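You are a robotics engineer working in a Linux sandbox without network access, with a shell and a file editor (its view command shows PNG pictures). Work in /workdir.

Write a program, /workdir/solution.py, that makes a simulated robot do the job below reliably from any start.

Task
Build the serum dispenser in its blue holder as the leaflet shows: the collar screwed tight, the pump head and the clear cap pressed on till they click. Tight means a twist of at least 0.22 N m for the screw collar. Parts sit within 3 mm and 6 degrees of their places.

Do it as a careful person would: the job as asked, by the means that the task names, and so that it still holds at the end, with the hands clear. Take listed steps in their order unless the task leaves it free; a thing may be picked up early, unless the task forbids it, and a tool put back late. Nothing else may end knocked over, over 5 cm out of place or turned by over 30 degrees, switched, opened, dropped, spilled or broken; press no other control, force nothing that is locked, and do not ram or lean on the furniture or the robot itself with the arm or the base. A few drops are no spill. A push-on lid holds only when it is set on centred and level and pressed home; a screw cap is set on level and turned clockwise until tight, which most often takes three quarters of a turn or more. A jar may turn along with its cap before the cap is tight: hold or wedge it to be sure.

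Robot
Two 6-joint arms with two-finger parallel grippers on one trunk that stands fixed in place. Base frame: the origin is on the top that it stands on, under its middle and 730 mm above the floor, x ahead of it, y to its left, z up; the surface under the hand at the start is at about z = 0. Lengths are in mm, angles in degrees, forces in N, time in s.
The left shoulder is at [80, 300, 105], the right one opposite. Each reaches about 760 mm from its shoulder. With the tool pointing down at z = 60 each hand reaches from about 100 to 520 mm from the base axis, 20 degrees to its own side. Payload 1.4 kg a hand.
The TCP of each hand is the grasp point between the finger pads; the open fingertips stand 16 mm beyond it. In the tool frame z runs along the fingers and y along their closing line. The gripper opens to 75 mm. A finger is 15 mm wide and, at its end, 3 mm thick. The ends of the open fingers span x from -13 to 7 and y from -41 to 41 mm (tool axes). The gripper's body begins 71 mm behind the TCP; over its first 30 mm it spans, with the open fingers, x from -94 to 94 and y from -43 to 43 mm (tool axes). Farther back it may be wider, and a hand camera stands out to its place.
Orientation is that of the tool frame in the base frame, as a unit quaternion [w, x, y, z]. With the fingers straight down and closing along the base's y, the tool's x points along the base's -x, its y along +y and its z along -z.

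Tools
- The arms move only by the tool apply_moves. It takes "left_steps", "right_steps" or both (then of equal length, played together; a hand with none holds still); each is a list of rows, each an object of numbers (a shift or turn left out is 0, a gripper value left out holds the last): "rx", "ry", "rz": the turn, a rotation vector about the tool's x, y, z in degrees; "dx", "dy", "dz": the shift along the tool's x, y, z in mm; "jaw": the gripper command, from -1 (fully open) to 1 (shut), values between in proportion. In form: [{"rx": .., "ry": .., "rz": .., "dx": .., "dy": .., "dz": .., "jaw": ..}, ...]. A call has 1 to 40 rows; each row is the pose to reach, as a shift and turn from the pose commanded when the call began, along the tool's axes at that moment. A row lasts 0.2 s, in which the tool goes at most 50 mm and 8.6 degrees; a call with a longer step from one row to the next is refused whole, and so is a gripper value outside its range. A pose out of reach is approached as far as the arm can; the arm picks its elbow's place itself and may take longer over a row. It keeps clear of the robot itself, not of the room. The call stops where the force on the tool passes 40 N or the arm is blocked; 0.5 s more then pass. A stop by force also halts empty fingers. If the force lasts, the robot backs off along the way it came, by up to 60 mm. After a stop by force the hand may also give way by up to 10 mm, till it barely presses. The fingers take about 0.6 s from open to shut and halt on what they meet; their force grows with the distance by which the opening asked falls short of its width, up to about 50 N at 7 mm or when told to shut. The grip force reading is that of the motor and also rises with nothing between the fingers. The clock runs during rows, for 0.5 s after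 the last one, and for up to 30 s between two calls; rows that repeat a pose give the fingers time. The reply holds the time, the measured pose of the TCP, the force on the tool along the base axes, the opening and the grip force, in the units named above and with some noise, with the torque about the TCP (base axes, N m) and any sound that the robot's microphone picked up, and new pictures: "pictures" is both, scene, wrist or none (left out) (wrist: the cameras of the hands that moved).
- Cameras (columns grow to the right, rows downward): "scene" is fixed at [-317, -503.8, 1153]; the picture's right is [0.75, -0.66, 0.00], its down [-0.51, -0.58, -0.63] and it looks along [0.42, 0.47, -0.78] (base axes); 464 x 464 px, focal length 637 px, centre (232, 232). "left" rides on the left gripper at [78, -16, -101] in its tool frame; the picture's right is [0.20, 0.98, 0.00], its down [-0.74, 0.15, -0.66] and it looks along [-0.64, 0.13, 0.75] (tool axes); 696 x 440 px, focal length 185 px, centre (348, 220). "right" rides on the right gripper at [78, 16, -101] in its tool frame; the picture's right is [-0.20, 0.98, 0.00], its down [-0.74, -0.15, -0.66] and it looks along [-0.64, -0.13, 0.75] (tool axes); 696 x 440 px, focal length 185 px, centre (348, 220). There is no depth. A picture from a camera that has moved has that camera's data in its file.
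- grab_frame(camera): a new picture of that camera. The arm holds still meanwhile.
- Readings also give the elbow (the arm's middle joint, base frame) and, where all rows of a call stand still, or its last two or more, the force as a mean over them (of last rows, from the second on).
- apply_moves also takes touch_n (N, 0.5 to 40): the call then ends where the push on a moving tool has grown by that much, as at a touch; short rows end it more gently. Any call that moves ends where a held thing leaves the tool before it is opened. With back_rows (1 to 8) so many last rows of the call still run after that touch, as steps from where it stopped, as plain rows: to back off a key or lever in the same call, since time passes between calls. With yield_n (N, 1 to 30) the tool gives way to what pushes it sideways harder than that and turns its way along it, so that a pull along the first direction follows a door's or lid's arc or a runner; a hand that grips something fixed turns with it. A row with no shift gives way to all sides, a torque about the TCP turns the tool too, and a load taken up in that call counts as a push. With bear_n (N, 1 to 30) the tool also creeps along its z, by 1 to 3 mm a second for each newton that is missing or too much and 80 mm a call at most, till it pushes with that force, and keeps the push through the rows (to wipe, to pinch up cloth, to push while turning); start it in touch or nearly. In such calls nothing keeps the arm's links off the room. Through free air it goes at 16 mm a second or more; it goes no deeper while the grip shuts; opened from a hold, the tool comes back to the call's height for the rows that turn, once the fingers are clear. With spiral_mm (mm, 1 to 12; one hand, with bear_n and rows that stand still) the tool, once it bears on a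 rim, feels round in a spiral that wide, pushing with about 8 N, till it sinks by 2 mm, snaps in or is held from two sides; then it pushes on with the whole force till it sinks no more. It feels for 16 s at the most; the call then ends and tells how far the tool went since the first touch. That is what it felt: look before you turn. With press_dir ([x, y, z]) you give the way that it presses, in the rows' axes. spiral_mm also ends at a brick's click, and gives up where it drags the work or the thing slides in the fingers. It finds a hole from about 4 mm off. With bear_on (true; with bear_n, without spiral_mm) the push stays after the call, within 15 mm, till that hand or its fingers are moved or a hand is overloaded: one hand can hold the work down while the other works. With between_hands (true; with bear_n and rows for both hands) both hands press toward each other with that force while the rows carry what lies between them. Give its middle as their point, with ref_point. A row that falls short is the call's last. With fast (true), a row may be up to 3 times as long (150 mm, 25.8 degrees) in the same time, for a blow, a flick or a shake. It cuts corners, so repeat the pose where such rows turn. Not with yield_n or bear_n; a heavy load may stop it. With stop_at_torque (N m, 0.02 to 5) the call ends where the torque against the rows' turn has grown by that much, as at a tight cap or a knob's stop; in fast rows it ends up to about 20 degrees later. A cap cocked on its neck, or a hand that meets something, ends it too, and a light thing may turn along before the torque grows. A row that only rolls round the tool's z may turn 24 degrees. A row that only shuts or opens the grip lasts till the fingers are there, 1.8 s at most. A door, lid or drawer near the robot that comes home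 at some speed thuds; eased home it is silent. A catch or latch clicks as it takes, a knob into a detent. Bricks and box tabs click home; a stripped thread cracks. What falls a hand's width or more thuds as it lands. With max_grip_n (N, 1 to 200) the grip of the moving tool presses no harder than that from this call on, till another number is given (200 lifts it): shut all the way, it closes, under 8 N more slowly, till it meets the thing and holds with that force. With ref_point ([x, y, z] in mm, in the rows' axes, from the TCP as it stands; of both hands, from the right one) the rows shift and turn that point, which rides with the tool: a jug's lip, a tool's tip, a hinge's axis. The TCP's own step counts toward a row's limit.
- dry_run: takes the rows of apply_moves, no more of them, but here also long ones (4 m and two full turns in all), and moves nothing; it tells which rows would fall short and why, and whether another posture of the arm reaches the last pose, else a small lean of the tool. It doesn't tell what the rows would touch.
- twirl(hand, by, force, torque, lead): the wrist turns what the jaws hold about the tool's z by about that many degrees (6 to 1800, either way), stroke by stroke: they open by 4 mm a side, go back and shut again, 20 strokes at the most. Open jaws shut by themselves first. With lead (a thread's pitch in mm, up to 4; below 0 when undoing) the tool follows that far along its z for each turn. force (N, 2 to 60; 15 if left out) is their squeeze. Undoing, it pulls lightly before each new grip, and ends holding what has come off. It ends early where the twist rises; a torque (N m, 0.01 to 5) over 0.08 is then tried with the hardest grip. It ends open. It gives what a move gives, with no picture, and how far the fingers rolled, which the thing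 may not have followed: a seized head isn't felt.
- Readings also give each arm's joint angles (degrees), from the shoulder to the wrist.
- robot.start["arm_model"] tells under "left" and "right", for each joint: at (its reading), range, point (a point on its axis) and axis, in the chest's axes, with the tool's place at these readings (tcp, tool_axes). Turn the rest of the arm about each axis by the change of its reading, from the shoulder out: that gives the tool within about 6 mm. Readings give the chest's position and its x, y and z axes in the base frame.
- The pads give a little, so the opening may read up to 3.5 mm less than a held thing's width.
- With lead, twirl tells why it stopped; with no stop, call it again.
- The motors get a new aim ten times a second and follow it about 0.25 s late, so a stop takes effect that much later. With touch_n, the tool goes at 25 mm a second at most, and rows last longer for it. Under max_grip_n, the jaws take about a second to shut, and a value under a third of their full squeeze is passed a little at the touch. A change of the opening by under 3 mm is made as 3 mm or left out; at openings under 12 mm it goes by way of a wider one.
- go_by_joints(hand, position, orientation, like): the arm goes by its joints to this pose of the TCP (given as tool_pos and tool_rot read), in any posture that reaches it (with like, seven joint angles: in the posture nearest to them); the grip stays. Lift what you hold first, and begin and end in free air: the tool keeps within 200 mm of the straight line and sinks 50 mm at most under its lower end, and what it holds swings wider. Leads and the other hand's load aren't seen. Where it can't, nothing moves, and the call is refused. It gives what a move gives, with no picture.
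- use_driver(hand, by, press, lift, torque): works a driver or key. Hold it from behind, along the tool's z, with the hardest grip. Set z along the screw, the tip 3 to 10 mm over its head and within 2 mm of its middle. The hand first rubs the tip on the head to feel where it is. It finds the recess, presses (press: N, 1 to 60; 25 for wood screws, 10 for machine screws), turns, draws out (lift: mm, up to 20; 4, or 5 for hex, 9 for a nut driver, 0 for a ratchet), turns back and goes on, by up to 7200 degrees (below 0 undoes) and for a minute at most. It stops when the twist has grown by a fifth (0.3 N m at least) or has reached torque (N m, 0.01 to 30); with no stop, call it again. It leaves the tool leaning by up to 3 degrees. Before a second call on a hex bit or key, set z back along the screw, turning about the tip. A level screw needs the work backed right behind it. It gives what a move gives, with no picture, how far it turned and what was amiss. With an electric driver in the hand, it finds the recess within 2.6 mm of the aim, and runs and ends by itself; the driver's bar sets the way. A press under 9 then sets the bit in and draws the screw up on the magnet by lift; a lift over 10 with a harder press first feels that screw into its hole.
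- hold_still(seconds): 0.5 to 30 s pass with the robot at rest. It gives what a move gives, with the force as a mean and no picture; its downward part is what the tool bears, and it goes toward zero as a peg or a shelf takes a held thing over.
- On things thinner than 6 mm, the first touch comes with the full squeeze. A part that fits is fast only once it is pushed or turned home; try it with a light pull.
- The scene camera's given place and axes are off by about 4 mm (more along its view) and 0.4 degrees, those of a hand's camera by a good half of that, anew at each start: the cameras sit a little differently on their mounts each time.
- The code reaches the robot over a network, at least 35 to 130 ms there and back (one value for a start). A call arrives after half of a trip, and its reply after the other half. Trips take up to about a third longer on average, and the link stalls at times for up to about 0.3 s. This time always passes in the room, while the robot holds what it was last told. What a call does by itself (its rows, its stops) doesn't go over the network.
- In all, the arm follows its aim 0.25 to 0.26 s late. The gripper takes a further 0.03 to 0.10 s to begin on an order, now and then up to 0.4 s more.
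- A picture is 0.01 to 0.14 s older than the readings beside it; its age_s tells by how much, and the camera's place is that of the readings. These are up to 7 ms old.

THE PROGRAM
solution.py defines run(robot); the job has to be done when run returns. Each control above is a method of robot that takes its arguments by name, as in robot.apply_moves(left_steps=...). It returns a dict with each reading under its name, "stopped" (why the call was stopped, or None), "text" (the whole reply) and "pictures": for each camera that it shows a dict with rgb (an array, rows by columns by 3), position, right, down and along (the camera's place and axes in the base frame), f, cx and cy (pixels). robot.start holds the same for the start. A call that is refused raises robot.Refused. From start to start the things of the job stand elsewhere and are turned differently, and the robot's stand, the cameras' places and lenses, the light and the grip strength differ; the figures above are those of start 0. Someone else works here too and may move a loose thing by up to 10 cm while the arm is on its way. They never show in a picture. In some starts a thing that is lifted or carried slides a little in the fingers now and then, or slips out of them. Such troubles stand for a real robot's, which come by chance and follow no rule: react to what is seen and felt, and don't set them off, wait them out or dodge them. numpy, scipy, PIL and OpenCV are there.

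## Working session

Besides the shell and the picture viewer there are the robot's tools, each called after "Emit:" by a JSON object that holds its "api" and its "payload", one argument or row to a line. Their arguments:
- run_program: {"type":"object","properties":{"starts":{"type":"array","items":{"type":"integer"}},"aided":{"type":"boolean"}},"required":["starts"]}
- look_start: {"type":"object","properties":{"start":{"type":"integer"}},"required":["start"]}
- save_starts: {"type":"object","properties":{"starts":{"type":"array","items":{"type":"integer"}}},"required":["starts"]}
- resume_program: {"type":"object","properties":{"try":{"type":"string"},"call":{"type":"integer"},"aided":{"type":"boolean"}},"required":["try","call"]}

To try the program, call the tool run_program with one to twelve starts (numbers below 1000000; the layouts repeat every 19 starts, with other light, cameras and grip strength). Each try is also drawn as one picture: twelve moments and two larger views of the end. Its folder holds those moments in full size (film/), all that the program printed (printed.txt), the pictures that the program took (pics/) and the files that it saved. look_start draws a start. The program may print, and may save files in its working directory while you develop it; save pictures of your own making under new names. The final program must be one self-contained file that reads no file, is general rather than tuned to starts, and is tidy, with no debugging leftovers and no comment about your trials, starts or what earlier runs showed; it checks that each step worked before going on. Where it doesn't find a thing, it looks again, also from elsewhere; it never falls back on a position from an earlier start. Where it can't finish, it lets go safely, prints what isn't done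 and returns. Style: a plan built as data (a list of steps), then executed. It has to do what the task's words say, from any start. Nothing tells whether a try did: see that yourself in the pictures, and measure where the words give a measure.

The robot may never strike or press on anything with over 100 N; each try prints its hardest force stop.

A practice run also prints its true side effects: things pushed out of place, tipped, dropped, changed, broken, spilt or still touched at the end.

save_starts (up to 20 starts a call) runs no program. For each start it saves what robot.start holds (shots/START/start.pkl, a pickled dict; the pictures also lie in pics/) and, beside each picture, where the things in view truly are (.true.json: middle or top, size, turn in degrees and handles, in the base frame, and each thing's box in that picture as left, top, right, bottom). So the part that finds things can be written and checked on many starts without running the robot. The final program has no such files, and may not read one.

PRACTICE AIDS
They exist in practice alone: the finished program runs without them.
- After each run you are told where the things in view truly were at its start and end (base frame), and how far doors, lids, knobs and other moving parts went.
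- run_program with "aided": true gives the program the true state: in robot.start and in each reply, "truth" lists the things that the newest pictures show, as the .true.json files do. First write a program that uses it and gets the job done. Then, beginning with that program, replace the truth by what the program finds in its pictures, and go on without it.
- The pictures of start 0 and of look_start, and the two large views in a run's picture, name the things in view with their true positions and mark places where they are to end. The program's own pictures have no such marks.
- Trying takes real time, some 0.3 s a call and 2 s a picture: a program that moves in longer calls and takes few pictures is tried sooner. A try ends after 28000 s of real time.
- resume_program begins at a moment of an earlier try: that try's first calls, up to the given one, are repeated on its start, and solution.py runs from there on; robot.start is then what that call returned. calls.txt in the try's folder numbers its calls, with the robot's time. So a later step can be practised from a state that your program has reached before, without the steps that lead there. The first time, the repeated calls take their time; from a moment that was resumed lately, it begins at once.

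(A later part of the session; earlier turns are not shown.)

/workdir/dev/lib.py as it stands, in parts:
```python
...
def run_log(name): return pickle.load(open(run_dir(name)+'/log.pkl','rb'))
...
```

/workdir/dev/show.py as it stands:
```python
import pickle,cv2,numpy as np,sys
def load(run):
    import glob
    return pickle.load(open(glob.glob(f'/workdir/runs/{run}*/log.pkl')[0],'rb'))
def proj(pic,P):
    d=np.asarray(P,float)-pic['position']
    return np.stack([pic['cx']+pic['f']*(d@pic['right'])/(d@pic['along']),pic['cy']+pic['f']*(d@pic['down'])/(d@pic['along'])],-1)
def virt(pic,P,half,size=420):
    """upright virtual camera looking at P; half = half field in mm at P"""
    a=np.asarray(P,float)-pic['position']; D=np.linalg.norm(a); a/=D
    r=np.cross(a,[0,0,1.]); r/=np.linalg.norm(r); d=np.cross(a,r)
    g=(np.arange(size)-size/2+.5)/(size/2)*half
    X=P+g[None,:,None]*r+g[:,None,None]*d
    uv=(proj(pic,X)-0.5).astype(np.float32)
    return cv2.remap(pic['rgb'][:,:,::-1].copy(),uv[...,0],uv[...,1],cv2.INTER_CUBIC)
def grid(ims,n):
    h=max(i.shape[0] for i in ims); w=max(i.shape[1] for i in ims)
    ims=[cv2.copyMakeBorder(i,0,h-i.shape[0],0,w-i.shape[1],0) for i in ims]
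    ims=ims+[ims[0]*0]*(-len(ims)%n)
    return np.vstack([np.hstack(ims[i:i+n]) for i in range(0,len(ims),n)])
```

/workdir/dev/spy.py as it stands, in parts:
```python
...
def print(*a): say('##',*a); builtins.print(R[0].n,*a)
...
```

Emit:
{"api": "run_program", "payload": {
  "starts": [0,1,2,3,7,8,9,10,11,13,14,18],
  "aided": true
}}

```text
start 0: the program ran to its end; ended at 328 s after 142 calls; force stops 0; side effects: none; picture: runs/036_start0/film.png
truly, at the start (base frame, mm): square outer case middle [242.0, 213.0, 41.0], turned -89.0 degrees; serum cartridge middle [118.0, 113.0, 44.0], turned 7.0 degrees; pump insert middle [361.0, 222.0, 23.0], turned 62.0 degrees; return spring middle [393.0, 171.0, 6.0], turned -150.0 degrees; screw collar middle [144.0, -23.0, 15.0], turned -16.0 degrees; pump head middle [175.0, 184.0, 13.0], turned 78.0 degrees; clear cap middle [277.0, -43.0, 21.0], turned 34.0 degrees; yellow hose plug middle [289.0, -185.0, 7.0], turned 180.0 degrees; black hose plug middle [243.0, -185.0, 7.0], turned 180.0 degrees; white hose plug middle [197.0, -185.0, 7.0], turned 180.0 degrees; pump stand middle [230.0, 290.0, 7.0], turned -90.0 degrees; red hose plug middle [151.0, -185.0, 7.0], turned 180.0 degrees; serum dispenser leaflet middle [523.0, 107.0, 133.0], turned -89.0 degrees; hose chart middle [547.0, -550.0, 114.0], turned -90.0 degrees
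truly, at the end (base frame, mm): square outer case middle [250.0, 100.0, 51.0], turned 180.0 degrees; serum cartridge middle [133.0, 188.0, 15.0], turned -12.0 degrees; pump insert middle [361.0, 222.0, 23.0], turned 62.0 degrees; return spring middle [393.0, 171.0, 6.0], turned -150.0 degrees; screw collar middle [144.0, -23.0, 15.0], turned -16.0 degrees; pump head middle [175.0, 184.0, 13.0], turned 78.0 degrees; clear cap middle [277.0, -43.0, 21.0], turned 34.0 degrees; pump stand middle [230.0, 290.0, 7.0], turned -90.0 degrees; black hose plug middle [243.0, -185.0, 7.0], turned 180.0 degrees; yellow hose plug middle [289.0, -185.0, 7.0], turned 180.0 degrees; white hose plug middle [197.0, -185.0, 7.0], turned 180.0 degrees; red hose plug middle [151.0, -185.0, 7.0], turned 180.0 degrees; hose chart middle [547.0, -550.0, 114.0], turned -90.0 degrees; serum dispenser leaflet middle [523.0, 107.0, 133.0], turned -89.0 degrees
64 Trying again: test drop.
130 Trying again: test drop.
138 Trying again: there is no way to set the cartridge down.
138 Trying again: there is no way to set the cartridge down.
138 Trying again: there is no way to set the cartridge down.
138 Trying again: there is no way to set the cartridge down.
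138 STOPPED push the cartridge into the case the cartridge could not be put in

start 1: the program ran to its end; ended at 497 s after 207 calls; force stops 0; side effects: none; picture: runs/036_start1/film.png
truly, at the start (base frame, mm): square outer case middle [388.0, 78.0, 41.0], turned 54.0 degrees; serum cartridge middle [410.0, -61.0, 44.0], turned 174.0 degrees; pump insert middle [114.0, 127.0, 23.0], turned -38.0 degrees; return spring middle [430.0, 8.0, 6.0], turned -123.0 degrees; screw collar middle [138.0, 22.0, 15.0], turned 52.0 degrees; pump head middle [206.0, 18.0, 13.0], turned 125.0 degrees; clear cap middle [156.0, -62.0, 21.0], turned -29.0 degrees; yellow hose plug middle [339.0, -285.0, 7.0], turned 180.0 degrees; black hose plug middle [293.0, -285.0, 7.0], turned 180.0 degrees; pump stand middle [280.0, 190.0, 7.0], turned -90.0 degrees; white hose plug middle [247.0, -285.0, 7.0], turned 180.0 degrees; red hose plug middle [201.0, -285.0, 7.0], turned 180.0 degrees; serum dispenser leaflet middle [572.0, -19.0, 133.0], turned -92.0 degrees
truly, at the end (base frame, mm): square outer case middle [300.0, 0.0, 51.0], turned 90.0 degrees; serum cartridge middle [431.0, -132.0, 15.0], turned -163.0 degrees; pump insert middle [114.0, 127.0, 23.0], turned -38.0 degrees; return spring middle [430.0, 8.0, 6.0], turned -123.0 degrees; screw collar middle [138.0, 22.0, 15.0], turned 52.0 degrees; pump head middle [206.0, 18.0, 13.0], turned 125.0 degrees; clear cap middle [156.0, -62.0, 21.0], turned -29.0 degrees; white hose plug middle [247.0, -285.0, 7.0], turned 180.0 degrees; black hose plug middle [293.0, -285.0, 7.0], turned 180.0 degrees; red hose plug middle [201.0, -285.0, 7.0], turned 180.0 degrees; yellow hose plug middle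 [339.0, -285.0, 7.0], turned 180.0 degrees; pump stand middle [280.0, 190.0, 7.0], turned -90.0 degrees; hose chart middle [597.0, -650.0, 114.0], turned -90.0 degrees
64 Trying again: test drop.
85 Trying again: the case was not where it had been.
189 Trying again: test drop.
203 Trying again: there is no way to set the cartridge down.
203 Trying again: there is no way to set the cartridge down.
203 Trying again: there is no way to set the cartridge down.
203 Trying again: there is no way to set the cartridge down.
203 STOPPED push the cartridge into the case the cartridge could not be put in

start 2: the program ran to its end; ended at 2126 s after 967 calls; force stops 0; side effects: none; picture: runs/036_start2/film.png
truly, at the start (base frame, mm): square outer case middle [241.0, -112.0, 41.0], turned 166.0 degrees; serum cartridge middle [190.0, -7.0, 44.0], turned -76.0 degrees; pump insert middle [381.0, 175.0, 23.0], turned -82.0 degrees; return spring middle [303.0, -111.0, 6.0], turned -69.0 degrees; screw collar middle [398.0, -15.0, 15.0], turned 21.0 degrees; pump head middle [348.0, -140.0, 13.0], turned 169.0 degrees; clear cap middle [247.0, 119.0, 21.0], turned -89.0 degrees; yellow hose plug middle [339.0, -285.0, 7.0], turned 180.0 degrees; black hose plug middle [293.0, -285.0, 7.0], turned 180.0 degrees; pump stand middle [280.0, 190.0, 7.0], turned -90.0 degrees; white hose plug middle [247.0, -285.0, 7.0], turned 180.0 degrees; red hose plug middle [201.0, -285.0, 7.0], turned 180.0 degrees; serum dispenser leaflet middle [551.0, 76.0, 133.0], turned -94.0 degrees
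truly, at the end (base frame, mm): square outer case middle [301.0, 0.0, 51.0], turned -90.0 degrees; pump insert middle [301.0, 0.0, 111.0], turned 80.0 degrees; return spring middle [302.0, 0.0, 120.0], turned -93.0 degrees; screw collar middle [301.0, 0.0, 97.0], turned 2.0 degrees; pump head middle [99.0, -188.0, 11.0], turned 12.0 degrees; clear cap middle [247.0, 119.0, 21.0], turned -89.0 degrees; red hose plug middle [201.0, -285.0, 7.0], turned 180.0 degrees; white hose plug middle [247.0, -285.0, 7.0], turned 180.0 degrees; black hose plug middle [293.0, -285.0, 7.0], turned 180.0 degrees; pump stand middle [280.0, 190.0, 7.0], turned -90.0 degrees; yellow hose plug middle [339.0, -285.0, 7.0], turned 180.0 degrees; serum dispenser leaflet middle [551.0, 76.0, 133.0], turned -94.0 degrees
65 Trying again: test drop.
169 Trying again: test drop.
300 Trying again: test drop.
358 Trying again: the pump insert was not gripped.
493 Trying again: test drop.
660 Trying again: test drop.
719 Trying again: the spring was not where it had been.
776 Trying again: the spring was not where it had been.
885 Trying again: test drop.
944 Trying again: the pump head was not gripped.
^^^^^^^^^^^^^^^^^^^^^^^^^^^^^^^^^^^^^^^^^^^^^^^^^^^^^^^^^^^^
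  File "solution.py", line 216, in play
    self.take(self.robot.apply_moves(**{self.side + "_steps": rows}, **options))
              ~~~~~~~~~~~~~~~~~~~~~~^^^^^^^^^^^^^^^^^^^^^^^^^^^^^^^^^^^^^^^^^^^
  File "solution.py", line 1672, in g
    r=f(**kw); s.log.append((n,kw,r)); return r
    return self._answer()
           ~~~~~~~~~~~~^^
Refused: row 1 steps farther than a row can; nothing moved

start 3: the program ran to its end; ended at 215 s after 82 calls; force stops 0; side effects: none; picture: runs/036_start3/film.png
truly, at the start (base frame, mm): square outer case middle [319.0, 289.0, 41.0], turned -23.0 degrees; serum cartridge middle [425.0, -31.0, 44.0], turned -170.0 degrees; pump insert middle [378.0, 174.0, 23.0], turned -101.0 degrees; screw collar middle [224.0, 266.0, 15.0], turned -8.0 degrees; pump head middle [247.0, 134.0, 13.0], turned 107.0 degrees; clear cap middle [397.0, -161.0, 21.0], turned -140.0 degrees; yellow hose plug middle [339.0, -285.0, 7.0], turned 180.0 degrees; black hose plug middle [293.0, -285.0, 7.0], turned 180.0 degrees; pump stand middle [280.0, 190.0, 7.0], turned -90.0 degrees; white hose plug middle [247.0, -285.0, 7.0], turned 180.0 degrees; red hose plug middle [201.0, -285.0, 7.0], turned 180.0 degrees; serum dispenser leaflet middle [578.0, -43.0, 133.0], turned -91.0 degrees
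truly, at the end (base frame, mm): square outer case middle [271.0, 309.0, 20.0], turned 157.0 degrees; serum cartridge middle [425.0, -31.0, 44.0], turned -170.0 degrees; pump insert middle [378.0, 174.0, 23.0], turned -101.0 degrees; screw collar middle [224.0, 266.0, 15.0], turned -8.0 degrees; clear cap middle [397.0, -161.0, 21.0], turned -140.0 degrees; white hose plug middle [247.0, -285.0, 7.0], turned 180.0 degrees; black hose plug middle [293.0, -285.0, 7.0], turned 180.0 degrees; red hose plug middle [201.0, -285.0, 7.0], turned 180.0 degrees; yellow hose plug middle [339.0, -285.0, 7.0], turned 180.0 degrees; pump stand middle [280.0, 190.0, 7.0], turned -90.0 degrees; hose chart middle [597.0, -650.0, 114.0], turned -90.0 degrees
66 Trying again: test drop.
78 Trying again: there is no way to set the case down.
78 Trying again: there is no way to set the case down.
78 Trying again: there is no way to set the case down.
78 Trying again: there is no way to set the case down.
78 STOPPED stand the case in the holder the case could not be put in

start 7: the program ran to its end; ended at 836 s after 371 calls; force stops 0; side effects: none; picture: runs/036_start7/film.png
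truly, at the start (base frame, mm): square outer case middle [355.0, 355.0, 41.0], turned -46.0 degrees; serum cartridge middle [164.0, 143.0, 44.0], turned 137.0 degrees; pump insert middle [240.0, -10.0, 23.0], turned -77.0 degrees; return spring middle [399.0, 25.0, 6.0], turned 28.0 degrees; screw collar middle [254.0, -84.0, 15.0], turned 179.0 degrees; pump head middle [379.0, -98.0, 13.0], turned 90.0 degrees; clear cap middle [148.0, -106.0, 21.0], turned -32.0 degrees; yellow hose plug middle [339.0, -185.0, 7.0], turned 180.0 degrees; black hose plug middle [293.0, -185.0, 7.0], turned 180.0 degrees; pump stand middle [280.0, 290.0, 7.0], turned -90.0 degrees; white hose plug middle [247.0, -185.0, 7.0], turned 180.0 degrees; serum dispenser leaflet middle [537.0, 126.0, 133.0], turned -90.0 degrees; red hose plug middle [201.0, -185.0, 7.0], turned 180.0 degrees; hose chart middle [597.0, -550.0, 114.0], turned -90.0 degrees
truly, at the end (base frame, mm): square outer case middle [301.0, 100.0, 51.0], turned -91.0 degrees; serum cartridge middle [301.0, 100.0, 58.0], turned -118.0 degrees; pump insert middle [240.0, -10.0, 23.0], turned -77.0 degrees; return spring middle [399.0, 25.0, 6.0], turned 28.0 degrees; screw collar middle [254.0, -84.0, 15.0], turned 179.0 degrees; pump head middle [379.0, -98.0, 13.0], turned 90.0 degrees; clear cap middle [148.0, -106.0, 21.0], turned -32.0 degrees; pump stand middle [280.0, 290.0, 7.0], turned -90.0 degrees; white hose plug middle [247.0, -185.0, 7.0], turned 180.0 degrees; red hose plug middle [201.0, -185.0, 7.0], turned 180.0 degrees; black hose plug middle [293.0, -185.0, 7.0], turned 180.0 degrees; yellow hose plug middle [339.0, -185.0, 7.0], turned 180.0 degrees; hose chart middle [597.0, -550.0, 114.0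], turned -90.0 degrees; serum dispenser leaflet middle [537.0, 126.0, 133.0], turned -90.0 degrees
65 Trying again: test drop.
132 Trying again: test drop.
247 Trying again: the cartridge is not seen on the stack.
289 Trying again: the cartridge was not found.
328 Trying again: the cartridge was not found.
367 Trying again: the cartridge was not found.
367 STOPPED push the cartridge into the case the cartridge could not be put in

start 8: the program ran to its end; ended at 410 s after 177 calls; force stops 0; side effects: none; picture: runs/036_start8/film.png
truly, at the start (base frame, mm): square outer case middle [371.0, 305.0, 41.0], turned -96.0 degrees; serum cartridge middle [102.0, 172.0, 44.0], turned -171.0 degrees; pump insert middle [280.0, 190.0, 23.0], turned -126.0 degrees; return spring middle [385.0, 222.0, 6.0], turned 3.0 degrees; screw collar middle [241.0, -107.0, 15.0], turned 168.0 degrees; pump head middle [360.0, -48.0, 13.0], turned 99.0 degrees; clear cap middle [123.0, 12.0, 21.0], turned -11.0 degrees; yellow hose plug middle [339.0, -185.0, 7.0], turned 180.0 degrees; black hose plug middle [293.0, -185.0, 7.0], turned 180.0 degrees; pump stand middle [280.0, 290.0, 7.0], turned -90.0 degrees; white hose plug middle [247.0, -185.0, 7.0], turned 180.0 degrees; red hose plug middle [201.0, -185.0, 7.0], turned 180.0 degrees; serum dispenser leaflet middle [534.0, 49.0, 133.0], turned -94.0 degrees; hose chart middle [597.0, -550.0, 114.0], turned -90.0 degrees
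truly, at the end (base frame, mm): square outer case middle [300.0, 100.0, 51.0], turned 90.0 degrees; serum cartridge middle [251.0, 168.0, 15.0], turned -31.0 degrees; pump insert middle [299.0, 179.0, 23.0], turned -132.0 degrees; return spring middle [385.0, 222.0, 6.0], turned 3.0 degrees; screw collar middle [241.0, -107.0, 15.0], turned 168.0 degrees; pump head middle [360.0, -48.0, 13.0], turned 99.0 degrees; clear cap middle [123.0, 12.0, 21.0], turned -11.0 degrees; pump stand middle [276.0, 289.0, 7.0], turned -90.0 degrees; white hose plug middle [247.0, -185.0, 7.0], turned 180.0 degrees; red hose plug middle [201.0, -185.0, 7.0], turned 180.0 degrees; black hose plug middle [293.0, -185.0, 7.0], turned 180.0 degrees; yellow hose plug middle [339.0, -185.0, 7.0], turned 180.0 degrees; hose chart middle [597.0, -550.0, 114.0], turned -90.0 degrees; serum dispenser leaflet middle [534.0, 49.0, 133.0], turned -94.0 degrees
64 Trying again: test drop.
165 Trying again: test drop.
173 Trying again: there is no way to set the cartridge down.
173 Trying again: there is no way to set the cartridge down.
173 Trying again: there is no way to set the cartridge down.
173 Trying again: there is no way to set the cartridge down.
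173 STOPPED push the cartridge into the case the cartridge could not be put in

start 9: the program ran to its end; ended at 231 s after 88 calls; force stops 0; side effects: none; picture: runs/036_start9/film.png
truly, at the start (base frame, mm): square outer case middle [310.0, -29.0, 41.0], turned 176.0 degrees; serum cartridge middle [333.0, 166.0, 44.0], turned -136.0 degrees; pump insert middle [179.0, 164.0, 23.0], turned 74.0 degrees; return spring middle [73.0, -139.0, 6.0], turned -57.0 degrees; screw collar middle [202.0, -80.0, 15.0], turned 35.0 degrees; pump head middle [275.0, -89.0, 13.0], turned 148.0 degrees; clear cap middle [167.0, 7.0, 21.0], turned -4.0 degrees; yellow hose plug middle [289.0, -235.0, 7.0], turned 180.0 degrees; black hose plug middle [243.0, -235.0, 7.0], turned 180.0 degrees; white hose plug middle [197.0, -235.0, 7.0], turned 180.0 degrees; red hose plug middle [151.0, -235.0, 7.0], turned 180.0 degrees; pump stand middle [230.0, 240.0, 7.0], turned -90.0 degrees; serum dispenser leaflet middle [509.0, 0.0, 133.0], turned -85.0 degrees; hose chart middle [547.0, -600.0, 114.0], turned -90.0 degrees
truly, at the end (base frame, mm): square outer case middle [308.0, -84.0, 20.0], turned -179.0 degrees; serum cartridge middle [333.0, 166.0, 44.0], turned -136.0 degrees; return spring middle [73.0, -139.0, 6.0], turned -57.0 degrees; screw collar middle [202.0, -80.0, 15.0], turned 35.0 degrees; pump head middle [275.0, -89.0, 13.0], turned 148.0 degrees; clear cap middle [167.0, 7.0, 21.0], turned -4.0 degrees; black hose plug middle [243.0, -235.0, 7.0], turned 180.0 degrees; pump stand middle [230.0, 240.0, 7.0], turned -90.0 degrees; white hose plug middle [197.0, -235.0, 7.0], turned 180.0 degrees; yellow hose plug middle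 [289.0, -235.0, 7.0], turned 180.0 degrees; red hose plug middle [151.0, -235.0, 7.0], turned 180.0 degrees; hose chart middle [547.0, -600.0, 114.0], turned -90.0 degrees
68 Trying again: test drop.
83 Trying again: there is no way to set the case down.
83 Trying again: there is no way to set the case down.
83 Trying again: there is no way to set the case down.
83 Trying again: there is no way to set the case down.
83 STOPPED stand the case in the holder the case could not be put in

start 10: the program ran to its end; ended at 1062 s after 488 calls; force stops 0; side effects: none; picture: runs/036_start10/film.png
truly, at the start (base frame, mm): square outer case middle [199.0, -107.0, 41.0], turned 136.0 degrees; serum cartridge middle [382.0, 363.0, 44.0], turned -68.0 degrees; pump insert middle [390.0, 171.0, 23.0], turned -65.0 degrees; return spring middle [288.0, 344.0, 6.0], turned -133.0 degrees; screw collar middle [300.0, -120.0, 15.0], turned -91.0 degrees; pump head middle [322.0, -56.0, 13.0], turned 97.0 degrees; clear cap middle [254.0, -17.0, 21.0], turned 52.0 degrees; yellow hose plug middle [339.0, -185.0, 7.0], turned 180.0 degrees; black hose plug middle [293.0, -185.0, 7.0], turned 180.0 degrees; pump stand middle [280.0, 290.0, 7.0], turned -90.0 degrees; white hose plug middle [247.0, -185.0, 7.0], turned 180.0 degrees; serum dispenser leaflet middle [553.0, 141.0, 133.0], turned -98.0 degrees; red hose plug middle [201.0, -185.0, 7.0], turned 180.0 degrees; hose chart middle [597.0, -550.0, 114.0], turned -90.0 degrees
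truly, at the end (base frame, mm): square outer case middle [300.0, 100.0, 51.0], turned 179.0 degrees; serum cartridge middle [301.0, 99.0, 58.0], turned 166.0 degrees; pump insert middle [301.0, 99.0, 111.0], turned -85.0 degrees; return spring middle [288.0, 344.0, 6.0], turned -133.0 degrees; screw collar middle [300.0, -120.0, 15.0], turned -91.0 degrees; pump head middle [322.0, -56.0, 13.0], turned 97.0 degrees; clear cap middle [254.0, -17.0, 21.0], turned 52.0 degrees; pump stand middle [280.0, 290.0, 7.0], turned -90.0 degrees; red hose plug middle [201.0, -185.0, 7.0], turned 180.0 degrees; black hose plug middle [293.0, -185.0, 7.0], turned 180.0 degrees; yellow hose plug middle [339.0, -185.0, 7.0], turned 180.0 degrees; hose chart middle [597.0, -550.0, 114.0], turned -90.0 degrees; serum dispenser leaflet middle [553.0, 141.0, 133.0], turned -98.0 degrees
65 Trying again: test drop.
130 Trying again: test drop.
265 Trying again: test drop.
375 Trying again: the pump insert does not go home.
412 Trying again: the pump insert was not found.
448 Trying again: the pump insert was not found.
484 Trying again: the pump insert was not found.
484 STOPPED press the pump insert into the cartridge the pump insert could not be put in

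start 11: the program ran to its end; ended at 1016 s after 539 calls; force stops 0; side effects: none; picture: runs/036_start11/film.png
truly, at the start (base frame, mm): square outer case middle [248.0, 250.0, 41.0], turned 14.0 degrees; serum cartridge middle [391.0, 341.0, 44.0], turned -90.0 degrees; pump insert middle [313.0, 363.0, 23.0], turned -12.0 degrees; return spring middle [136.0, 512.0, 6.0], turned -73.0 degrees; screw collar middle [123.0, 615.0, 15.0], turned 116.0 degrees; pump head middle [61.0, 516.0, 13.0], turned 40.0 degrees; clear cap middle [348.0, 524.0, 21.0], turned 114.0 degrees; hose chart middle [547.0, -200.0, 114.0], turned -90.0 degrees; yellow hose plug middle [289.0, 165.0, 7.0], turned 180.0 degrees; serum dispenser leaflet middle [529.0, 450.0, 133.0], turned -90.0 degrees; pump stand middle [230.0, 640.0, 7.0], turned -90.0 degrees
truly, at the end (base frame, mm): square outer case middle [249.0, 450.0, 51.0], turned 1.0 degrees; serum cartridge middle [249.0, 450.0, 58.0], turned -55.0 degrees; pump insert middle [249.0, 450.0, 111.0], turned -19.0 degrees; return spring middle [136.0, 512.0, 6.0], turned -73.0 degrees; screw collar middle [249.0, 450.0, 120.0], turned -30.0 degrees; pump head middle [61.0, 516.0, 13.0], turned 40.0 degrees; clear cap middle [348.0, 524.0, 21.0], turned 114.0 degrees; yellow hose plug middle [289.0, 165.0, 7.0], turned 180.0 degrees; black hose plug middle [243.0, 165.0, 7.0], turned 180.0 degrees; white hose plug middle [197.0, 165.0, 7.0], turned 180.0 degrees; serum dispenser leaflet middle [529.0, 450.0, 133.0], turned -90.0 degrees; hose chart middle [547.0, -200.0, 114.0], turned -90.0 degrees
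47 Trying again: test drop.
111 Trying again: test drop.
216 Trying again: test drop.
360 Trying again: test drop.
456 Trying again: the collar is not seen on the stack.
486 Trying again: the collar was not found.
510 Trying again: the collar was not found.
534 Trying again: the collar was not found.
534 STOPPED set the collar on the case's neck the collar could not be put in

start 13: the program ran to its end; ended at 441 s after 153 calls; force stops 0; side effects: none; picture: runs/036_start13/film.png
truly, at the start (base frame, mm): square outer case middle [108.0, 167.0, 41.0], turned -94.0 degrees; serum cartridge middle [210.0, 207.0, 44.0], turned 147.0 degrees; pump insert middle [347.0, 135.0, 23.0], turned -125.0 degrees; return spring middle [278.0, 271.0, 6.0], turned 71.0 degrees; screw collar middle [167.0, 8.0, 15.0], turned -130.0 degrees; pump head middle [352.0, 50.0, 13.0], turned 31.0 degrees; clear cap middle [258.0, -18.0, 21.0], turned 132.0 degrees; yellow hose plug middle [289.0, -185.0, 7.0], turned 180.0 degrees; black hose plug middle [243.0, -185.0, 7.0], turned 180.0 degrees; white hose plug middle [197.0, -185.0, 7.0], turned 180.0 degrees; pump stand middle [230.0, 290.0, 7.0], turned -90.0 degrees; serum dispenser leaflet middle [510.0, 114.0, 133.0], turned -92.0 degrees; red hose plug middle [151.0, -185.0, 7.0], turned 180.0 degrees; hose chart middle [547.0, -550.0, 114.0], turned -90.0 degrees
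truly, at the end (base frame, mm): square outer case middle [83.0, 154.0, 20.0], turned -86.0 degrees; serum cartridge middle [210.0, 207.0, 44.0], turned 147.0 degrees; pump insert middle [347.0, 135.0, 23.0], turned -125.0 degrees; return spring middle [278.0, 271.0, 6.0], turned 71.0 degrees; screw collar middle [167.0, 8.0, 15.0], turned -130.0 degrees; pump head middle [352.0, 50.0, 13.0], turned 31.0 degrees; clear cap middle [258.0, -18.0, 21.0], turned 132.0 degrees; pump stand middle [230.0, 290.0, 7.0], turned -90.0 degrees; black hose plug middle [243.0, -185.0, 7.0], turned 180.0 degrees; yellow hose plug middle [289.0, -185.0, 7.0], turned 180.0 degrees; white hose plug middle [197.0, -185.0, 7.0], turned 180.0 degrees; red hose plug middle [151.0, -185.0, 7.0], turned 180.0 degrees; hose chart middle [547.0, -550.0, 114.0], turned -90.0 degrees; serum dispenser leaflet middle [510.0, 114.0, 133.0], turned -92.0 degrees
63 Trying again: test drop.
87 Trying again: the case was not gripped.
107 Trying again: the case was not gripped.
127 Trying again: the case was not gripped.
147 Trying again: the case was not gripped.
147 STOPPED stand the case in the holder the case could not be put in

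start 14: the program ran to its end; ended at 1455 s after 750 calls; force stops 0; side effects: sd head on the floor; picture: runs/036_start14/film.png
truly, at the start (base frame, mm): square outer case middle [333.0, -105.0, 41.0], turned 30.0 degrees; serum cartridge middle [235.0, 119.0, 44.0], turned 92.0 degrees; pump insert middle [371.0, 58.0, 23.0], turned -145.0 degrees; return spring middle [189.0, -137.0, 6.0], turned -132.0 degrees; screw collar middle [146.0, 83.0, 15.0], turned 112.0 degrees; pump head middle [388.0, -41.0, 13.0], turned -62.0 degrees; clear cap middle [439.0, 52.0, 21.0], turned -161.0 degrees; yellow hose plug middle [339.0, -285.0, 7.0], turned 180.0 degrees; black hose plug middle [293.0, -285.0, 7.0], turned 180.0 degrees; white hose plug middle [247.0, -285.0, 7.0], turned 180.0 degrees; pump stand middle [280.0, 190.0, 7.0], turned -90.0 degrees; red hose plug middle [201.0, -285.0, 7.0], turned 180.0 degrees; serum dispenser leaflet middle [579.0, 0.0, 133.0], turned -90.0 degrees
truly, at the end (base frame, mm): square outer case middle [300.0, 0.0, 51.0], turned -179.0 degrees; pump insert middle [300.0, 0.0, 111.0], turned 161.0 degrees; return spring middle [300.0, 0.0, 120.0], turned -133.0 degrees; screw collar middle [300.0, 0.0, 97.0], turned 86.0 degrees; clear cap middle [439.0, 52.0, 21.0], turned -161.0 degrees; white hose plug middle [247.0, -285.0, 7.0], turned 180.0 degrees; red hose plug middle [201.0, -285.0, 7.0], turned 180.0 degrees; black hose plug middle [293.0, -285.0, 7.0], turned 180.0 degrees; yellow hose plug middle [339.0, -285.0, 7.0], turned 180.0 degrees; pump stand middle [280.0, 204.0, 7.0], turned -91.0 degrees; hose chart middle [597.0, -650.0, 114.0], turned -90.0 degrees
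67 Trying again: test drop.
163 Trying again: test drop.
302 Trying again: test drop.
407 Trying again: test drop.
422 Trying again: the collar was not where it had been.
574 Trying again: test drop.
639 Trying again: test drop.
704 Trying again: the pump head is not seen on the stack.
745 Trying again: there is no way to set the pump head down.
745 Trying again: there is no way to set the pump head down.
745 Trying again: there is no way to set the pump head down.
745 STOPPED press the pump head on till it clicks the pump head could not be put in

start 18: the program ran to its end; ended at 528 s after 180 calls; force stops 0; side effects: none; picture: runs/036_start18/film.png
truly, at the start (base frame, mm): square outer case middle [285.0, 153.0, 41.0], turned 146.0 degrees; serum cartridge middle [377.0, 90.0, 44.0], turned 51.0 degrees; pump insert middle [167.0, 463.0, 23.0], turned -178.0 degrees; return spring middle [356.0, 204.0, 6.0], turned 2.0 degrees; screw collar middle [170.0, 380.0, 15.0], turned 95.0 degrees; pump head middle [82.0, 152.0, 13.0], turned 110.0 degrees; clear cap middle [332.0, 415.0, 21.0], turned -109.0 degrees; pump stand middle [280.0, 490.0, 7.0], turned -90.0 degrees; hose chart middle [597.0, -350.0, 114.0], turned -90.0 degrees; yellow hose plug middle [339.0, 15.0, 7.0], turned 180.0 degrees; black hose plug middle [293.0, 15.0, 7.0], turned 180.0 degrees; white hose plug middle [247.0, 15.0, 7.0], turned 180.0 degrees; red hose plug middle [201.0, 15.0, 7.0], turned 180.0 degrees
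truly, at the end (base frame, mm): square outer case middle [225.0, 73.0, 20.0], turned -119.0 degrees; serum cartridge middle [377.0, 90.0, 44.0], turned 51.0 degrees; pump insert middle [167.0, 463.0, 23.0], turned -178.0 degrees; return spring middle [340.0, 118.0, 6.0], turned 101.0 degrees; screw collar middle [170.0, 380.0, 15.0], turned 95.0 degrees; pump head middle [82.0, 152.0, 13.0], turned 110.0 degrees; clear cap middle [318.0, 147.0, 21.0], turned -151.0 degrees; red hose plug middle [201.0, 15.0, 7.0], turned 180.0 degrees; white hose plug middle [247.0, 15.0, 7.0], turned 180.0 degrees; black hose plug middle [293.0, 15.0, 7.0], turned 180.0 degrees; yellow hose plug middle [339.0, 15.0, 7.0], turned 180.0 degrees; hose chart middle [597.0, -350.0, 114.0], turned -90.0 degrees; pump stand middle [280.0, 490.0, 7.0], turned -90.0 degrees; serum dispenser leaflet middle [579.0, 300.0, 133.0], turned -90.0 degrees
46 Trying again: the case has slipped out of the fingers.
71 Trying again: the case was not found.
95 Trying again: the case was not found.
116 Trying again: the left arm was stopped on its way: stopped in row 9 (left hand): the held thing left the tool; the commanded pose is now the measured one.
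176 Trying again: the case has slipped out of the fingers.
176 STOPPED stand the case in the holder the case could not be put in
```

```bash
cd /workdir; grep -v -E "held \[|stack drift|settle" runs/036_start18/spy.txt | cut -c1-230
```

```text
   0 ===== 0 find the holder and the parts
  33   cand case 0 11 0.64[278. 153.] 0.01[314. 132.] 0.01[294. 101.] 0.01[548. 406.] 0.01[310. 157.] 0.02[251. 169.] 0.00[349.  97.] 0.00[256. 120.]
  33   cand cartridge 0 11 0.68[370.  89.] 0.05[349.  98.] 0.04[388.  74.] 0.02[389.  66.] 0.00[394. 106.] 0.00[351.  64.] 0.03[398.  80.] 0.01[336. 126.]
  33   cand collar 0 11 0.49[163. 380.] 0.02[159. 415.] 0.02[333.   9.] 0.01[328. -36.] 0.01[167. 355.] -0.00[198. 391.] 0.00[133. 403.] 0.00[324. -59.]
  33   cand pump head 0 11 0.40[ 75. 152.] 0.10[285.  16.] 0.06[280. 499.] 0.10[282.  25.] 0.01[273. 480.] 0.02[259. 499.] 0.04[289.   1.] 0.02[ 39. 432.]
  33   cand cap 0 11 0.50[325. 414.] 0.01[361. 423.] -0.00[345. 384.] 0.00[306. 445.] 0.00[ 53. 286.] 0.00[239. 124.]
  33   cand pump insert 0 11 0.57[161. 463.] 0.10[234.  22.] 0.02[ 58. 361.] -0.00[440.  23.] 0.00[243. -12.] 0.01[ 70. 336.] 0.00[ 50. 390.] -0.00[441.  12.]
  33   cand spring 0 11 0.45[349. 203.] 0.03[243. -39.] 0.04[280. -27.] 0.06[279. -72.] 0.03[288. -58.] 0.04[257. 508.] 0.03[243. -35.] 0.03[280. -23.]
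  33 time 213 robot 66.2
  33 ===== 1 stand the case in the holder
  33 plan left [  0. -34.  -0.]
  36 glance case [-0.5 -0. ] m0.75/173 tone 0.69 tip z 114.8 w 58.0
  38 glance case [0.2 0.1] m0.79/169 tone 0.75 tip z 92.0 w 58.0
  40 glance case [ 0.3 -0.2] m0.84/166 tone 0.66 tip z 55.3 w 58.0
  45 gripped [0.2 0.4] m0.81/112 in tool [ 3.5 -0.1 16.8] w 39.8 26.7
  46 ## Trying again: the case has slipped out of the fingers.
  49       TRUE square outer case [219.  51.  82.   9.] (was [285. 153.  41.   0.] )
  51       TRUE square outer case [227.  93.  90.  14.] (was [219.  51.  82.   9.] )
  53       TRUE square outer case [305. 139.  81.  10.] (was [227.  93.  90.  14.] )
  55       TRUE square outer case [349. 109. 150.  26.] (was [305. 139.  81.  10.] )
  57       TRUE square outer case [318. 227.  90.  12.] (was [349. 109. 150.  26.] )
  59       TRUE square outer case [355. 250.  85.   8.] (was [318. 227.  90.  12.] )
  59   cand case 0 6 0.02[327. 133.] 0.02[232.  30.] 0.01[253. 111.] 0.02[378. 254.] 0.01[331. 193.] 0.00[363. 144.] 0.00[298. 144.] 0.00[271.   3.]
  59   cand case 90.0 6 0.01[360. 119.] 0.01[220.  19.] 0.01[288. 123.]
  61       TRUE square outer case [334. 178.  84.   7.] (was [355. 250.  85.   8.] )
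  63       TRUE square outer case [316. 216.  89.  13.] (was [334. 178.  84.   7.] )
  65       TRUE square outer case [351. 299.  79.   8.] (was [316. 216.  89.  13.] )
  67       TRUE square outer case [407. 299. 149.  26.] (was [351. 299.  79.   8.] )
  69       TRUE square outer case [313. 380.  90.  11.] (was [407. 299. 149.  26.] )
  71       TRUE square outer case [331. 418.  85.   6.] (was [313. 380.  90.  11.] )
  71   cand case 0 6 0.02[353. 167.] 0.02[368. 309.] 0.02[348. 440.] 0.01[329. 247.] 0.01[337. 359.] 0.00[528. 299.] 0.00[387. 474.] 0.00[385. 347.]
  71   cand case 90.0 6 0.01[390. 317.] 0.02[371. 194.] 0.02[336. 438.]
  71 hunt FAILED the case was not found
  71 ## Trying again: the case was not found.
  73       TRUE square outer case [362. 298.  84.   5.] (was [331. 418.  85.   6.] )
  75       TRUE square outer case [332. 324.  89.  10.] (was [362. 298.  84.   5.] )
  77       TRUE square outer case [330. 409.  84.   3.] (was [332. 324.  89.  10.] )
  79       TRUE square outer case [380. 437. 147.  21.] (was [330. 409.  84.   3.] )
  81       TRUE square outer case [262. 478.  90.   7.] (was [380. 437. 147.  21.] )
  83       TRUE square outer case [262. 517.  84.   3.] (was [262. 478.  90.   7.] )
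  83   cand case 0 6 0.01[372. 305.] 0.01[349. 441.] 0.02[271. 548.] 0.00[280. 479.] 0.01[334. 360.] 0.01[364. 464.] 0.00[421. 311.] -0.00[473. 476.]
  83   cand case 90.0 6 0.02[331. 391.] 0.01[410. 315.] 0.00[344. 406.]
  85       TRUE square outer case [330. 180.  83.   2.] (was [262. 517.  84.   3.] )
  85       TRUE clear cap [341. 397.  21.   0.] (was [332. 415.  21.   0.] )
  87       TRUE square outer case [312. 213.  88.   7.] (was [330. 180.  83.   2.] )
  89       TRUE square outer case [348. 298.  80.   3.] (was [312. 213.  88.   7.] )
  91       TRUE square outer case [402. 298. 148.  21.] (was [348. 298.  80.   3.] )
  93       TRUE square outer case [314. 383.  89.   7.] (was [402. 298. 148.  21.] )
  95       TRUE square outer case [328. 417.  83.   2.] (was [314. 383.  89.   7.] )
  95   cand case 0 6 0.01[351. 169.] 0.02[359. 306.] 0.01[347. 440.] 0.00[328. 373.] 0.01[328. 247.] 0.01[519. 345.] 0.01[380. 316.] 0.00[384. 473.]
  95   cand case 90.0 6 0.02[393. 316.] 0.01[372. 196.] 0.01[509. 401.]
  95 hunt FAILED the case was not found
  95 ## Trying again: the case was not found.
  97       TRUE square outer case [359. 301.  84.   2.] (was [328. 417.  83.   2.] )
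  99       TRUE square outer case [330. 323.  88.   7.] (was [359. 301.  84.   2.] )
 101       TRUE square outer case [328. 411.  83.   1.] (was [330. 323.  88.   7.] )
 103       TRUE square outer case [378. 437. 147.  19.] (was [328. 411.  83.   1.] )
 105       TRUE square outer case [260. 478.  90.   5.] (was [378. 437. 147.  19.] )
 107       TRUE square outer case [260. 516.  84.   1.] (was [260. 478.  90.   5.] )
 107   cand case 0 6 0.03[372. 300.] 0.02[261. 549.] 0.01[343. 437.] 0.01[279. 478.] 0.01[331. 361.] 0.00[375. 464.] 0.01[282. 563.] 0.00[396. 318.]
 107   cand case 90.0 6 0.02[330. 394.] 0.02[355. 305.] 0.00[316. 409.]
 109       TRUE square outer case [329. 182.  82.   1.] (was [260. 516.  84.   1.] )
 109       TRUE return spring [339. 119.   6.   0.] (was [356. 204.   6.   0.] )
 109       TRUE clear cap [323. 140.  21.   0.] (was [341. 398.  21.   0.] )
 111       TRUE square outer case [312. 213.  88.   6.] (was [329. 182.  82.   1.] )
 111       TRUE clear cap [322. 138.  21.   0.] (was [323. 140.  21.   0.] )
 113       TRUE square outer case [348. 297.  79.   1.] (was [312. 213.  88.   6.] )
 115       TRUE square outer case [401. 299. 147.  20.] (was [348. 297.  79.   1.] )
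 116 hunt FAILED the left arm was stopped on its way: stopped in row 9 (left hand): the held thing left the tool; the commanded pose is now the measured one
 116 ## Trying again: the left arm was stopped on its way: stopped in row 9 (left hand): the held thing left the tool; the commanded pose is now the measured one.
 118       TRUE square outer case [427. 397.  20.  90.] (was [401. 299. 147.  20.] )
 128   cand case 0 6 0.16[403. 386.] 0.05[423. 399.] -0.00[464. 426.] 0.03[375. 373.] 0.00[450. 379.] 0.00[421. 351.] 0.00[491. 390.]
 128   cand case 90.0 6 0.46[421. 398.] 0.07[395. 395.] 0.00[453. 392.]
 128 hunt case [421.1 397.5  19.8] tilt 90 dir 33
 128 plan set down left r 391 yaw 17 pitch 30 z 27 -> r 210 yaw 40 pitch 30 z 27 tilt 90 [162.3 165.5]
 132 glance case [-0.5 -0.7] m0.91/106 tone 0.55 tip z 86.3 w 57.7
 134 glance case [0.3 0.1] m0.82/101 tone 0.54 tip z 47.7 w 57.7
 136 glance case [-0.1  0.2] m0.79/89 tone 0.60 tip z 15.9 w 57.7
 143 gripped [ 0.1 -0.3] m0.78/66 in tool [2.3 0.1 7.5] w 39.8 26.6
 154 feed [22.  3.] 27.6@0/-0 24.8@0/3 23.5@1/5 21.2@3/5 | side [ 1.8 -0.9] w 39.8
 158 plan set down left r 216 yaw 39 pitch -30 z 25 -> r 337 yaw 38 pitch 60 z 66 tilt 0 [398.3 255.5]
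 163       TRUE square outer case [211. 164.  20.  90.] (was [427. 397.  20.  90.] )
 163 glance case [-0.1 -0.4] m0.87/85 tone 0.56 tip z 84.5 w 57.8
 165 glance case [ 0.5 -0.2] m0.78/88 tone 0.58 tip z 49.8 w 57.8
 167       TRUE clear cap [323. 138.  22.   2.] (was [322. 138.  21.   0.] )
 167 glance case [0.5 0.2] m0.68/86 tone 0.58 tip z 24.7 w 57.7
 174       TRUE square outer case [207. 154.  20.  90.] (was [211. 164.  20.  90.] )
 174 gripped [ 0.3 -6.8] m0.22/63 in tool [ 0.5  0.9 12.3] w 40.3 30.3
 176 ## Trying again: the case has slipped out of the fingers.
 176 ## STOPPED stand the case in the holder the case could not be put in
```

View /workdir/runs/036_start18/film.png

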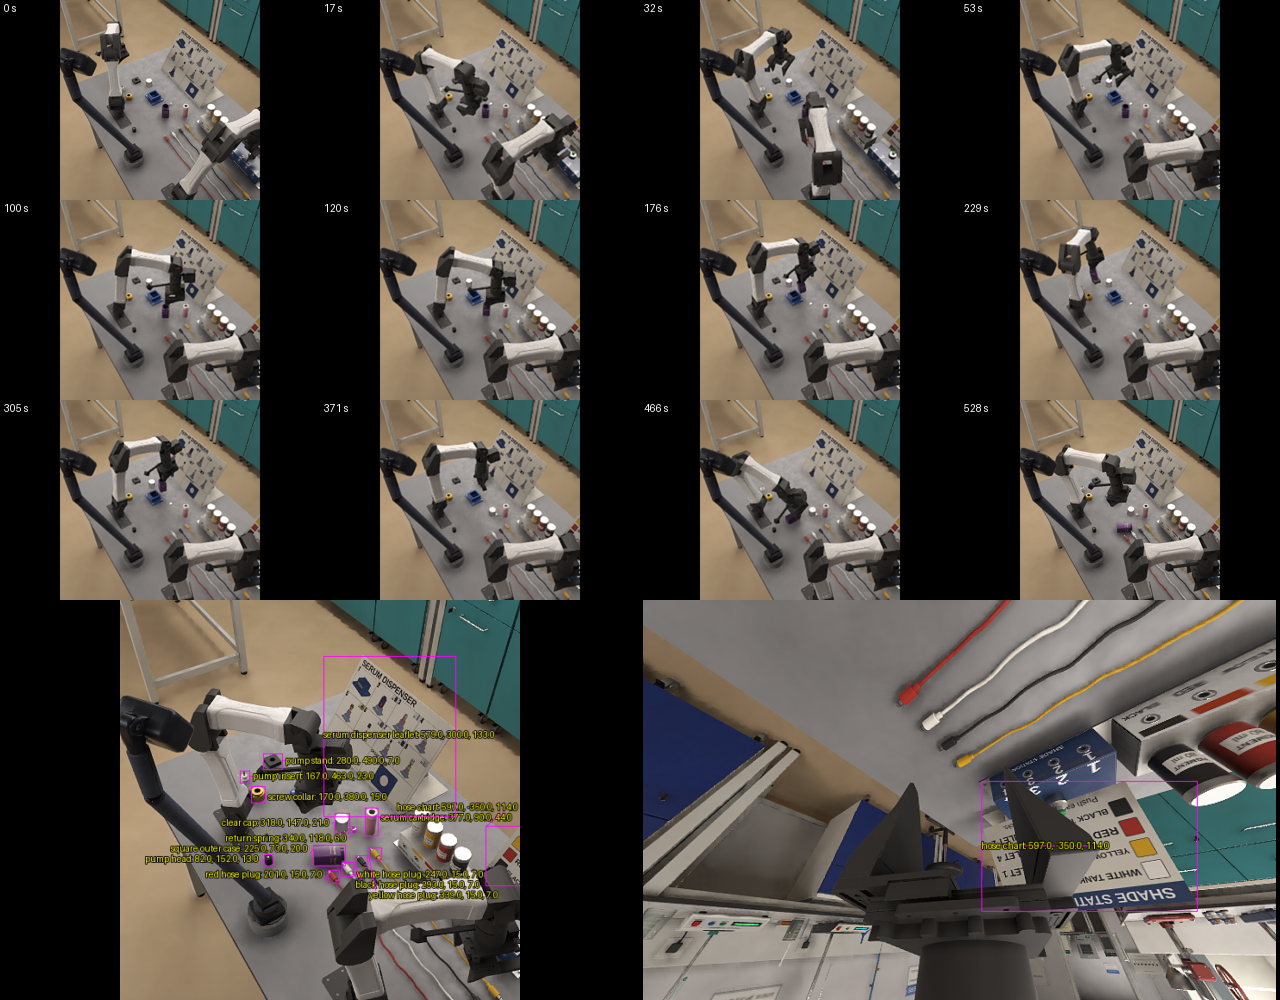

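```bash
cd /workdir/dev; cat > q3.py <<'E'
from lib import *
L=run_log(sys.argv[1]); side=sys.argv[2]
for k in range(int(sys.argv[3]),int(sys.argv[4])):
    n,kw,r=L[k]
    if n=='apply_moves': print(k,n,len(kw.get(side+'_steps',[])),'t',r['t'],r[side+'_tool_pos'],'w',r[side+'_gripper_width'],'g',r[side+'_grasp_force'],'F',r[side+'_contact_force'],r['stopped'],r.get('heard',''))
    else: print(k,n,[(t['centre'],t['tilt']) for t in r.get('truth') or [] if t['name']==sys.argv[5]])
E
python3 q3.py 036_start18 left 42 54 'square outer case'; python3 q3.py 036_start18 left 164 181 'square outer case'; cd ..; grep -n -E "SLID|slipped|left the tool" runs/03[01]_*/spy.txt runs/036*/spy.txt | cut -c1-200
```

```text
42 apply_moves 9 t 111.3 [285.2, 147.5, 69.1] w 58.0 g 0.0 F [2.7, -1.0, -0.1] None 
43 apply_moves 9 t 113.8 [286.7, 146.7, 66.4] w 58.0 g 0.1 F [1.1, -0.4, -0.4] None 
44 apply_moves 7 t 116.6 [286.9, 146.8, 66.3] w 39.8 g 26.7 F [0.6, -0.3, 1.2] None 
45 grab_frame [([285.0, 153.0, 41.0], 0)]
46 apply_moves 5 t 119.0 [286.9, 146.4, 94.2] w 34.6 g 30.4 F [3.9, -2.0, 0.5] None 
47 apply_moves 2 t 120.1 [288.3, 146.7, 111.6] w 34.6 g 29.7 F [-0.5, 0.2, -0.9] None 
48 apply_moves 10 t 122.8 [212.3, 51.8, 135.9] w 34.6 g 29.7 F [-0.1, 0.2, -1.3] None 
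49 grab_frame [([219.0, 51.0, 82.0], 9)]
50 apply_moves 19 t 127.5 [214.1, 84.4, 142.3] w 34.6 g 30.3 F [0.5, -1.0, -1.0] None 
51 grab_frame [([227.0, 93.0, 90.0], 14)]
52 apply_moves 16 t 131.6 [297.5, 139.3, 133.3] w 34.6 g 29.4 F [-1.7, -0.6, -1.5] None 
53 grab_frame [([305.0, 139.0, 81.0], 10)]
164 apply_moves 6 t 494.6 [233.1, 161.8, 63.8] w 57.8 g 0.1 F [-1.5, 0.5, -0.2] None 
165 grab_frame [([211.0, 164.0, 20.0], 90)]
166 apply_moves 8 t 497.1 [234.4, 160.4, 37.6] w 57.7 g 0.1 F [-0.5, 1.6, 6.3] None 
167 grab_frame [([211.0, 164.0, 20.0], 90)]
168 apply_moves 9 t 499.9 [234.8, 159.8, 37.6] w 57.8 g 0.1 F [-0.9, 0.8, 6.4] None 
169 apply_moves 9 t 502.4 [237.4, 158.4, 34.3] w 57.8 g 0.6 F [-0.9, -0.3, 10.7] None 
170 apply_moves 9 t 504.9 [236.8, 159.1, 32.0] w 58.0 g 0.6 F [-0.9, 0.7, 13.4] None 
171 apply_moves 9 t 507.3 [236.3, 158.8, 30.9] w 58.0 g 0.3 F [0.5, -0.5, 16.0] None 
172 apply_moves 9 t 509.8 [236.3, 159.2, 28.8] w 58.0 g 1.7 F [-0.8, 0.2, 18.4] None 
173 apply_moves 7 t 512.8 [234.8, 153.7, 29.8] w 40.3 g 30.3 F [1.0, -3.2, 19.8] None 
174 grab_frame [([207.0, 154.0, 20.0], 90)]
175 apply_moves 16 t 516.9 [232.6, 163.9, 75.6] w 40.0 g 28.6 F [1.1, 0.0, -0.5] None 
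176 apply_moves 5 t 519.5 [232.7, 165.5, 134.1] w 24.1 g 0.1 F [2.1, -2.3, 0.3] stopped in row 5 (left hand): the held thing left the tool; the commanded pose is now the measured one 
177 apply_moves 3 t 520.8 [232.3, 165.1, 134.2] w 0.1 g 0.1 F [0.2, -0.3, -0.4] None 
178 apply_moves 4 t 522.6 [232.5, 165.5, 134.2] w 41.9 g 0.0 F [-0.2, -0.5, 0.3] None 
179 apply_moves 3 t 523.9 [231.3, 166.4, 141.4] w 41.9 g 0.0 F [0.5, -0.1, -0.4] None 
180 apply_moves 17 t 528.0 [197.7, 138.0, 183.5] w 41.9 g 0.1 F [-0.9, -0.3, -1.3] None 
runs/030_start14/spy.txt:11:  68 ## the right arm was stopped on its way: stopped in row 7 (right hand): the held thing left the tool; the commanded pose is now the measured one; trying again
runs/030_start15/spy.txt:10:  64 ## the left arm was stopped on its way: stopped in row 7 (left hand): the held thing left the tool; the commanded pose is now the measured one; trying again
runs/030_start6/spy.txt:10:  67 ## the right arm was stopped on its way: stopped in row 6 (right hand): the held thing left the tool; the commanded pose is now the measured one; trying again
runs/036_start14/spy.txt:249: 671   held [ 0.1  0.5 -0.4  0.6  0.5  6.5] m0.17/35 0.25 0.40 0.34 0.28 SLID w 20.5
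runs/036_start18/spy.txt:17:  46 ## Trying again: the case has slipped out of the fingers.
runs/036_start18/spy.txt:70: 116 hunt FAILED the left arm was stopped on its way: stopped in row 9 (left hand): the held thing left the tool; the commanded pose is now the measured one
runs/036_start18/spy.txt:71: 116 ## Trying again: the left arm was stopped on its way: stopped in row 9 (left hand): the held thing left the tool; the commanded pose is now the measured one.
runs/036_start18/spy.txt:93: 176 ## Trying again: the case has slipped out of the fingers.
```

```bash
cd /workdir; grep -v -E "settle|cand" runs/036_start10/spy.txt | awk '$1>=262 && $1<=376' | cut -c1-330
```

```text
 263 gripped [0.6 0.1] m0.78/74 in tool [ 1.9  0.1 18.7] w 4.4 50.3
 264 DROP pump insert 17
 265 ## Trying again: test drop.
 269       TRUE pump insert [384. 183.  23.   0.] (was [390. 172.  23.   0.] )
 281 hunt pump insert [397.6 184.1  22.8] tilt 0 dir -179
 281 plan left [ 10.  -19.  -38.2]
 285 glance pump insert [-0.3 -0.5] m0.78/113 tone 0.47 tip z 81.3 w 22.4
 287 glance pump insert [-0.  -0.2] m0.75/116 tone 0.41 tip z 56.6 w 22.4
 289 glance pump insert [-0.3  0.3] m0.76/112 tone 0.23 tip z 38.6 w 22.4
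 294 gripped [ 0.2 -0.2] m0.73/71 in tool [ 1.5 -0.2 17.7] w 4.4 50.4
 300       TRUE pump insert [299.  99. 130.   0.] (was [384. 182.  23.   0.] ) est [312.1 101.6 130.7]
 300   held [-0.1  0.1  0.1  0.2 -0.  -0.4] m0.78/71 0.49 0.33 0.37 0.37  w 4.4
 300   stack drift [0.2 0.9 0.2] case [-1.3 -0.1  0.2] m0.89/172 m0.75/162 | foot [ -0.8  -0.7 108. ] tilt 0.2
 302   held [-0.   0.   0.   0.2 -0.  -0.2] m0.80/72 0.60 0.39 0.36 0.35  w 4.4
 302   stack drift [-0.6 -0.2  0.1] case [-1.4 -0.2  0.2] m0.89/174 m0.72/161 | foot [ -0.3   0.3 107.6] tilt 0.3
 319 feed [22.6 28. ] 102.6@0/1 100.2@0/3 100.2@1/4 98.0@4/2 97.0@5/8 97.1@7/10 95.2@9/11 93.8@11/12 90.1@13/13 89.2@13/14 89.4@15/15 89.6@17/20 89.7@20/21 88.0@23/24 86.8@24/24 86.0@26/24 85.7@27/27 | side [1.4 0. ] w 4.4
 323       TRUE pump insert [301.  99. 111.   0.] (was [300. 100. 130.   0.] )
 323   stack drift [-0.3  0.5  0.1] case [-1.5  0.1  0. ] m0.88/174 m0.63/184 | foot  
 323 measure pump insert 90.4 [0.52 0.52 0.52]
 323 plan left [ 12.5 -38.2]
 346 feed [31.6 30. ] 136.4@0/0 130.9@0/2 126.2@0/1 120.3@0/1 115.9@0/1 114.1@0/1 114.1@1/6 114.3@4/6 114.4@7/9 114.6@9/11 114.7@12/15 114.9@15/15 115.1@17/18 115.3@20/22 113.6@23/23 111.5@24/24 111.4@25/26 | side [1. 0.] w 8.8
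 350   stack drift [-0.4  0.4  0.2] case [-0.9  0.4 -0.2] m0.90/173 m0.61/182 | foot  
 350 measure pump insert 90.4 [0.51 0.51 0.52]
 350 plan left [ 12.5 -38.2]
 371 feed [31.6 30. ] 139.3@0/0 133.6@0/1 128.8@0/0 123.3@0/0 117.9@0/-0 114.9@0/2 114.3@1/3 114.6@3/4 114.6@5/8 114.6@8/11 115.0@10/13 115.0@13/16 115.1@15/18 115.2@18/20 115.3@21/24 113.2@23/24 112.0@24/23 | side [ 2.  -1.1] w 10.0
 375   stack drift [-0.5  0.2  0.2] case [-1.   0.5 -0.3] m0.91/173 m0.58/185 | foot  
 375 measure pump insert 90.5 [0.51 0.52 0.52]
 375 ## Trying again: the pump insert does not go home.
```

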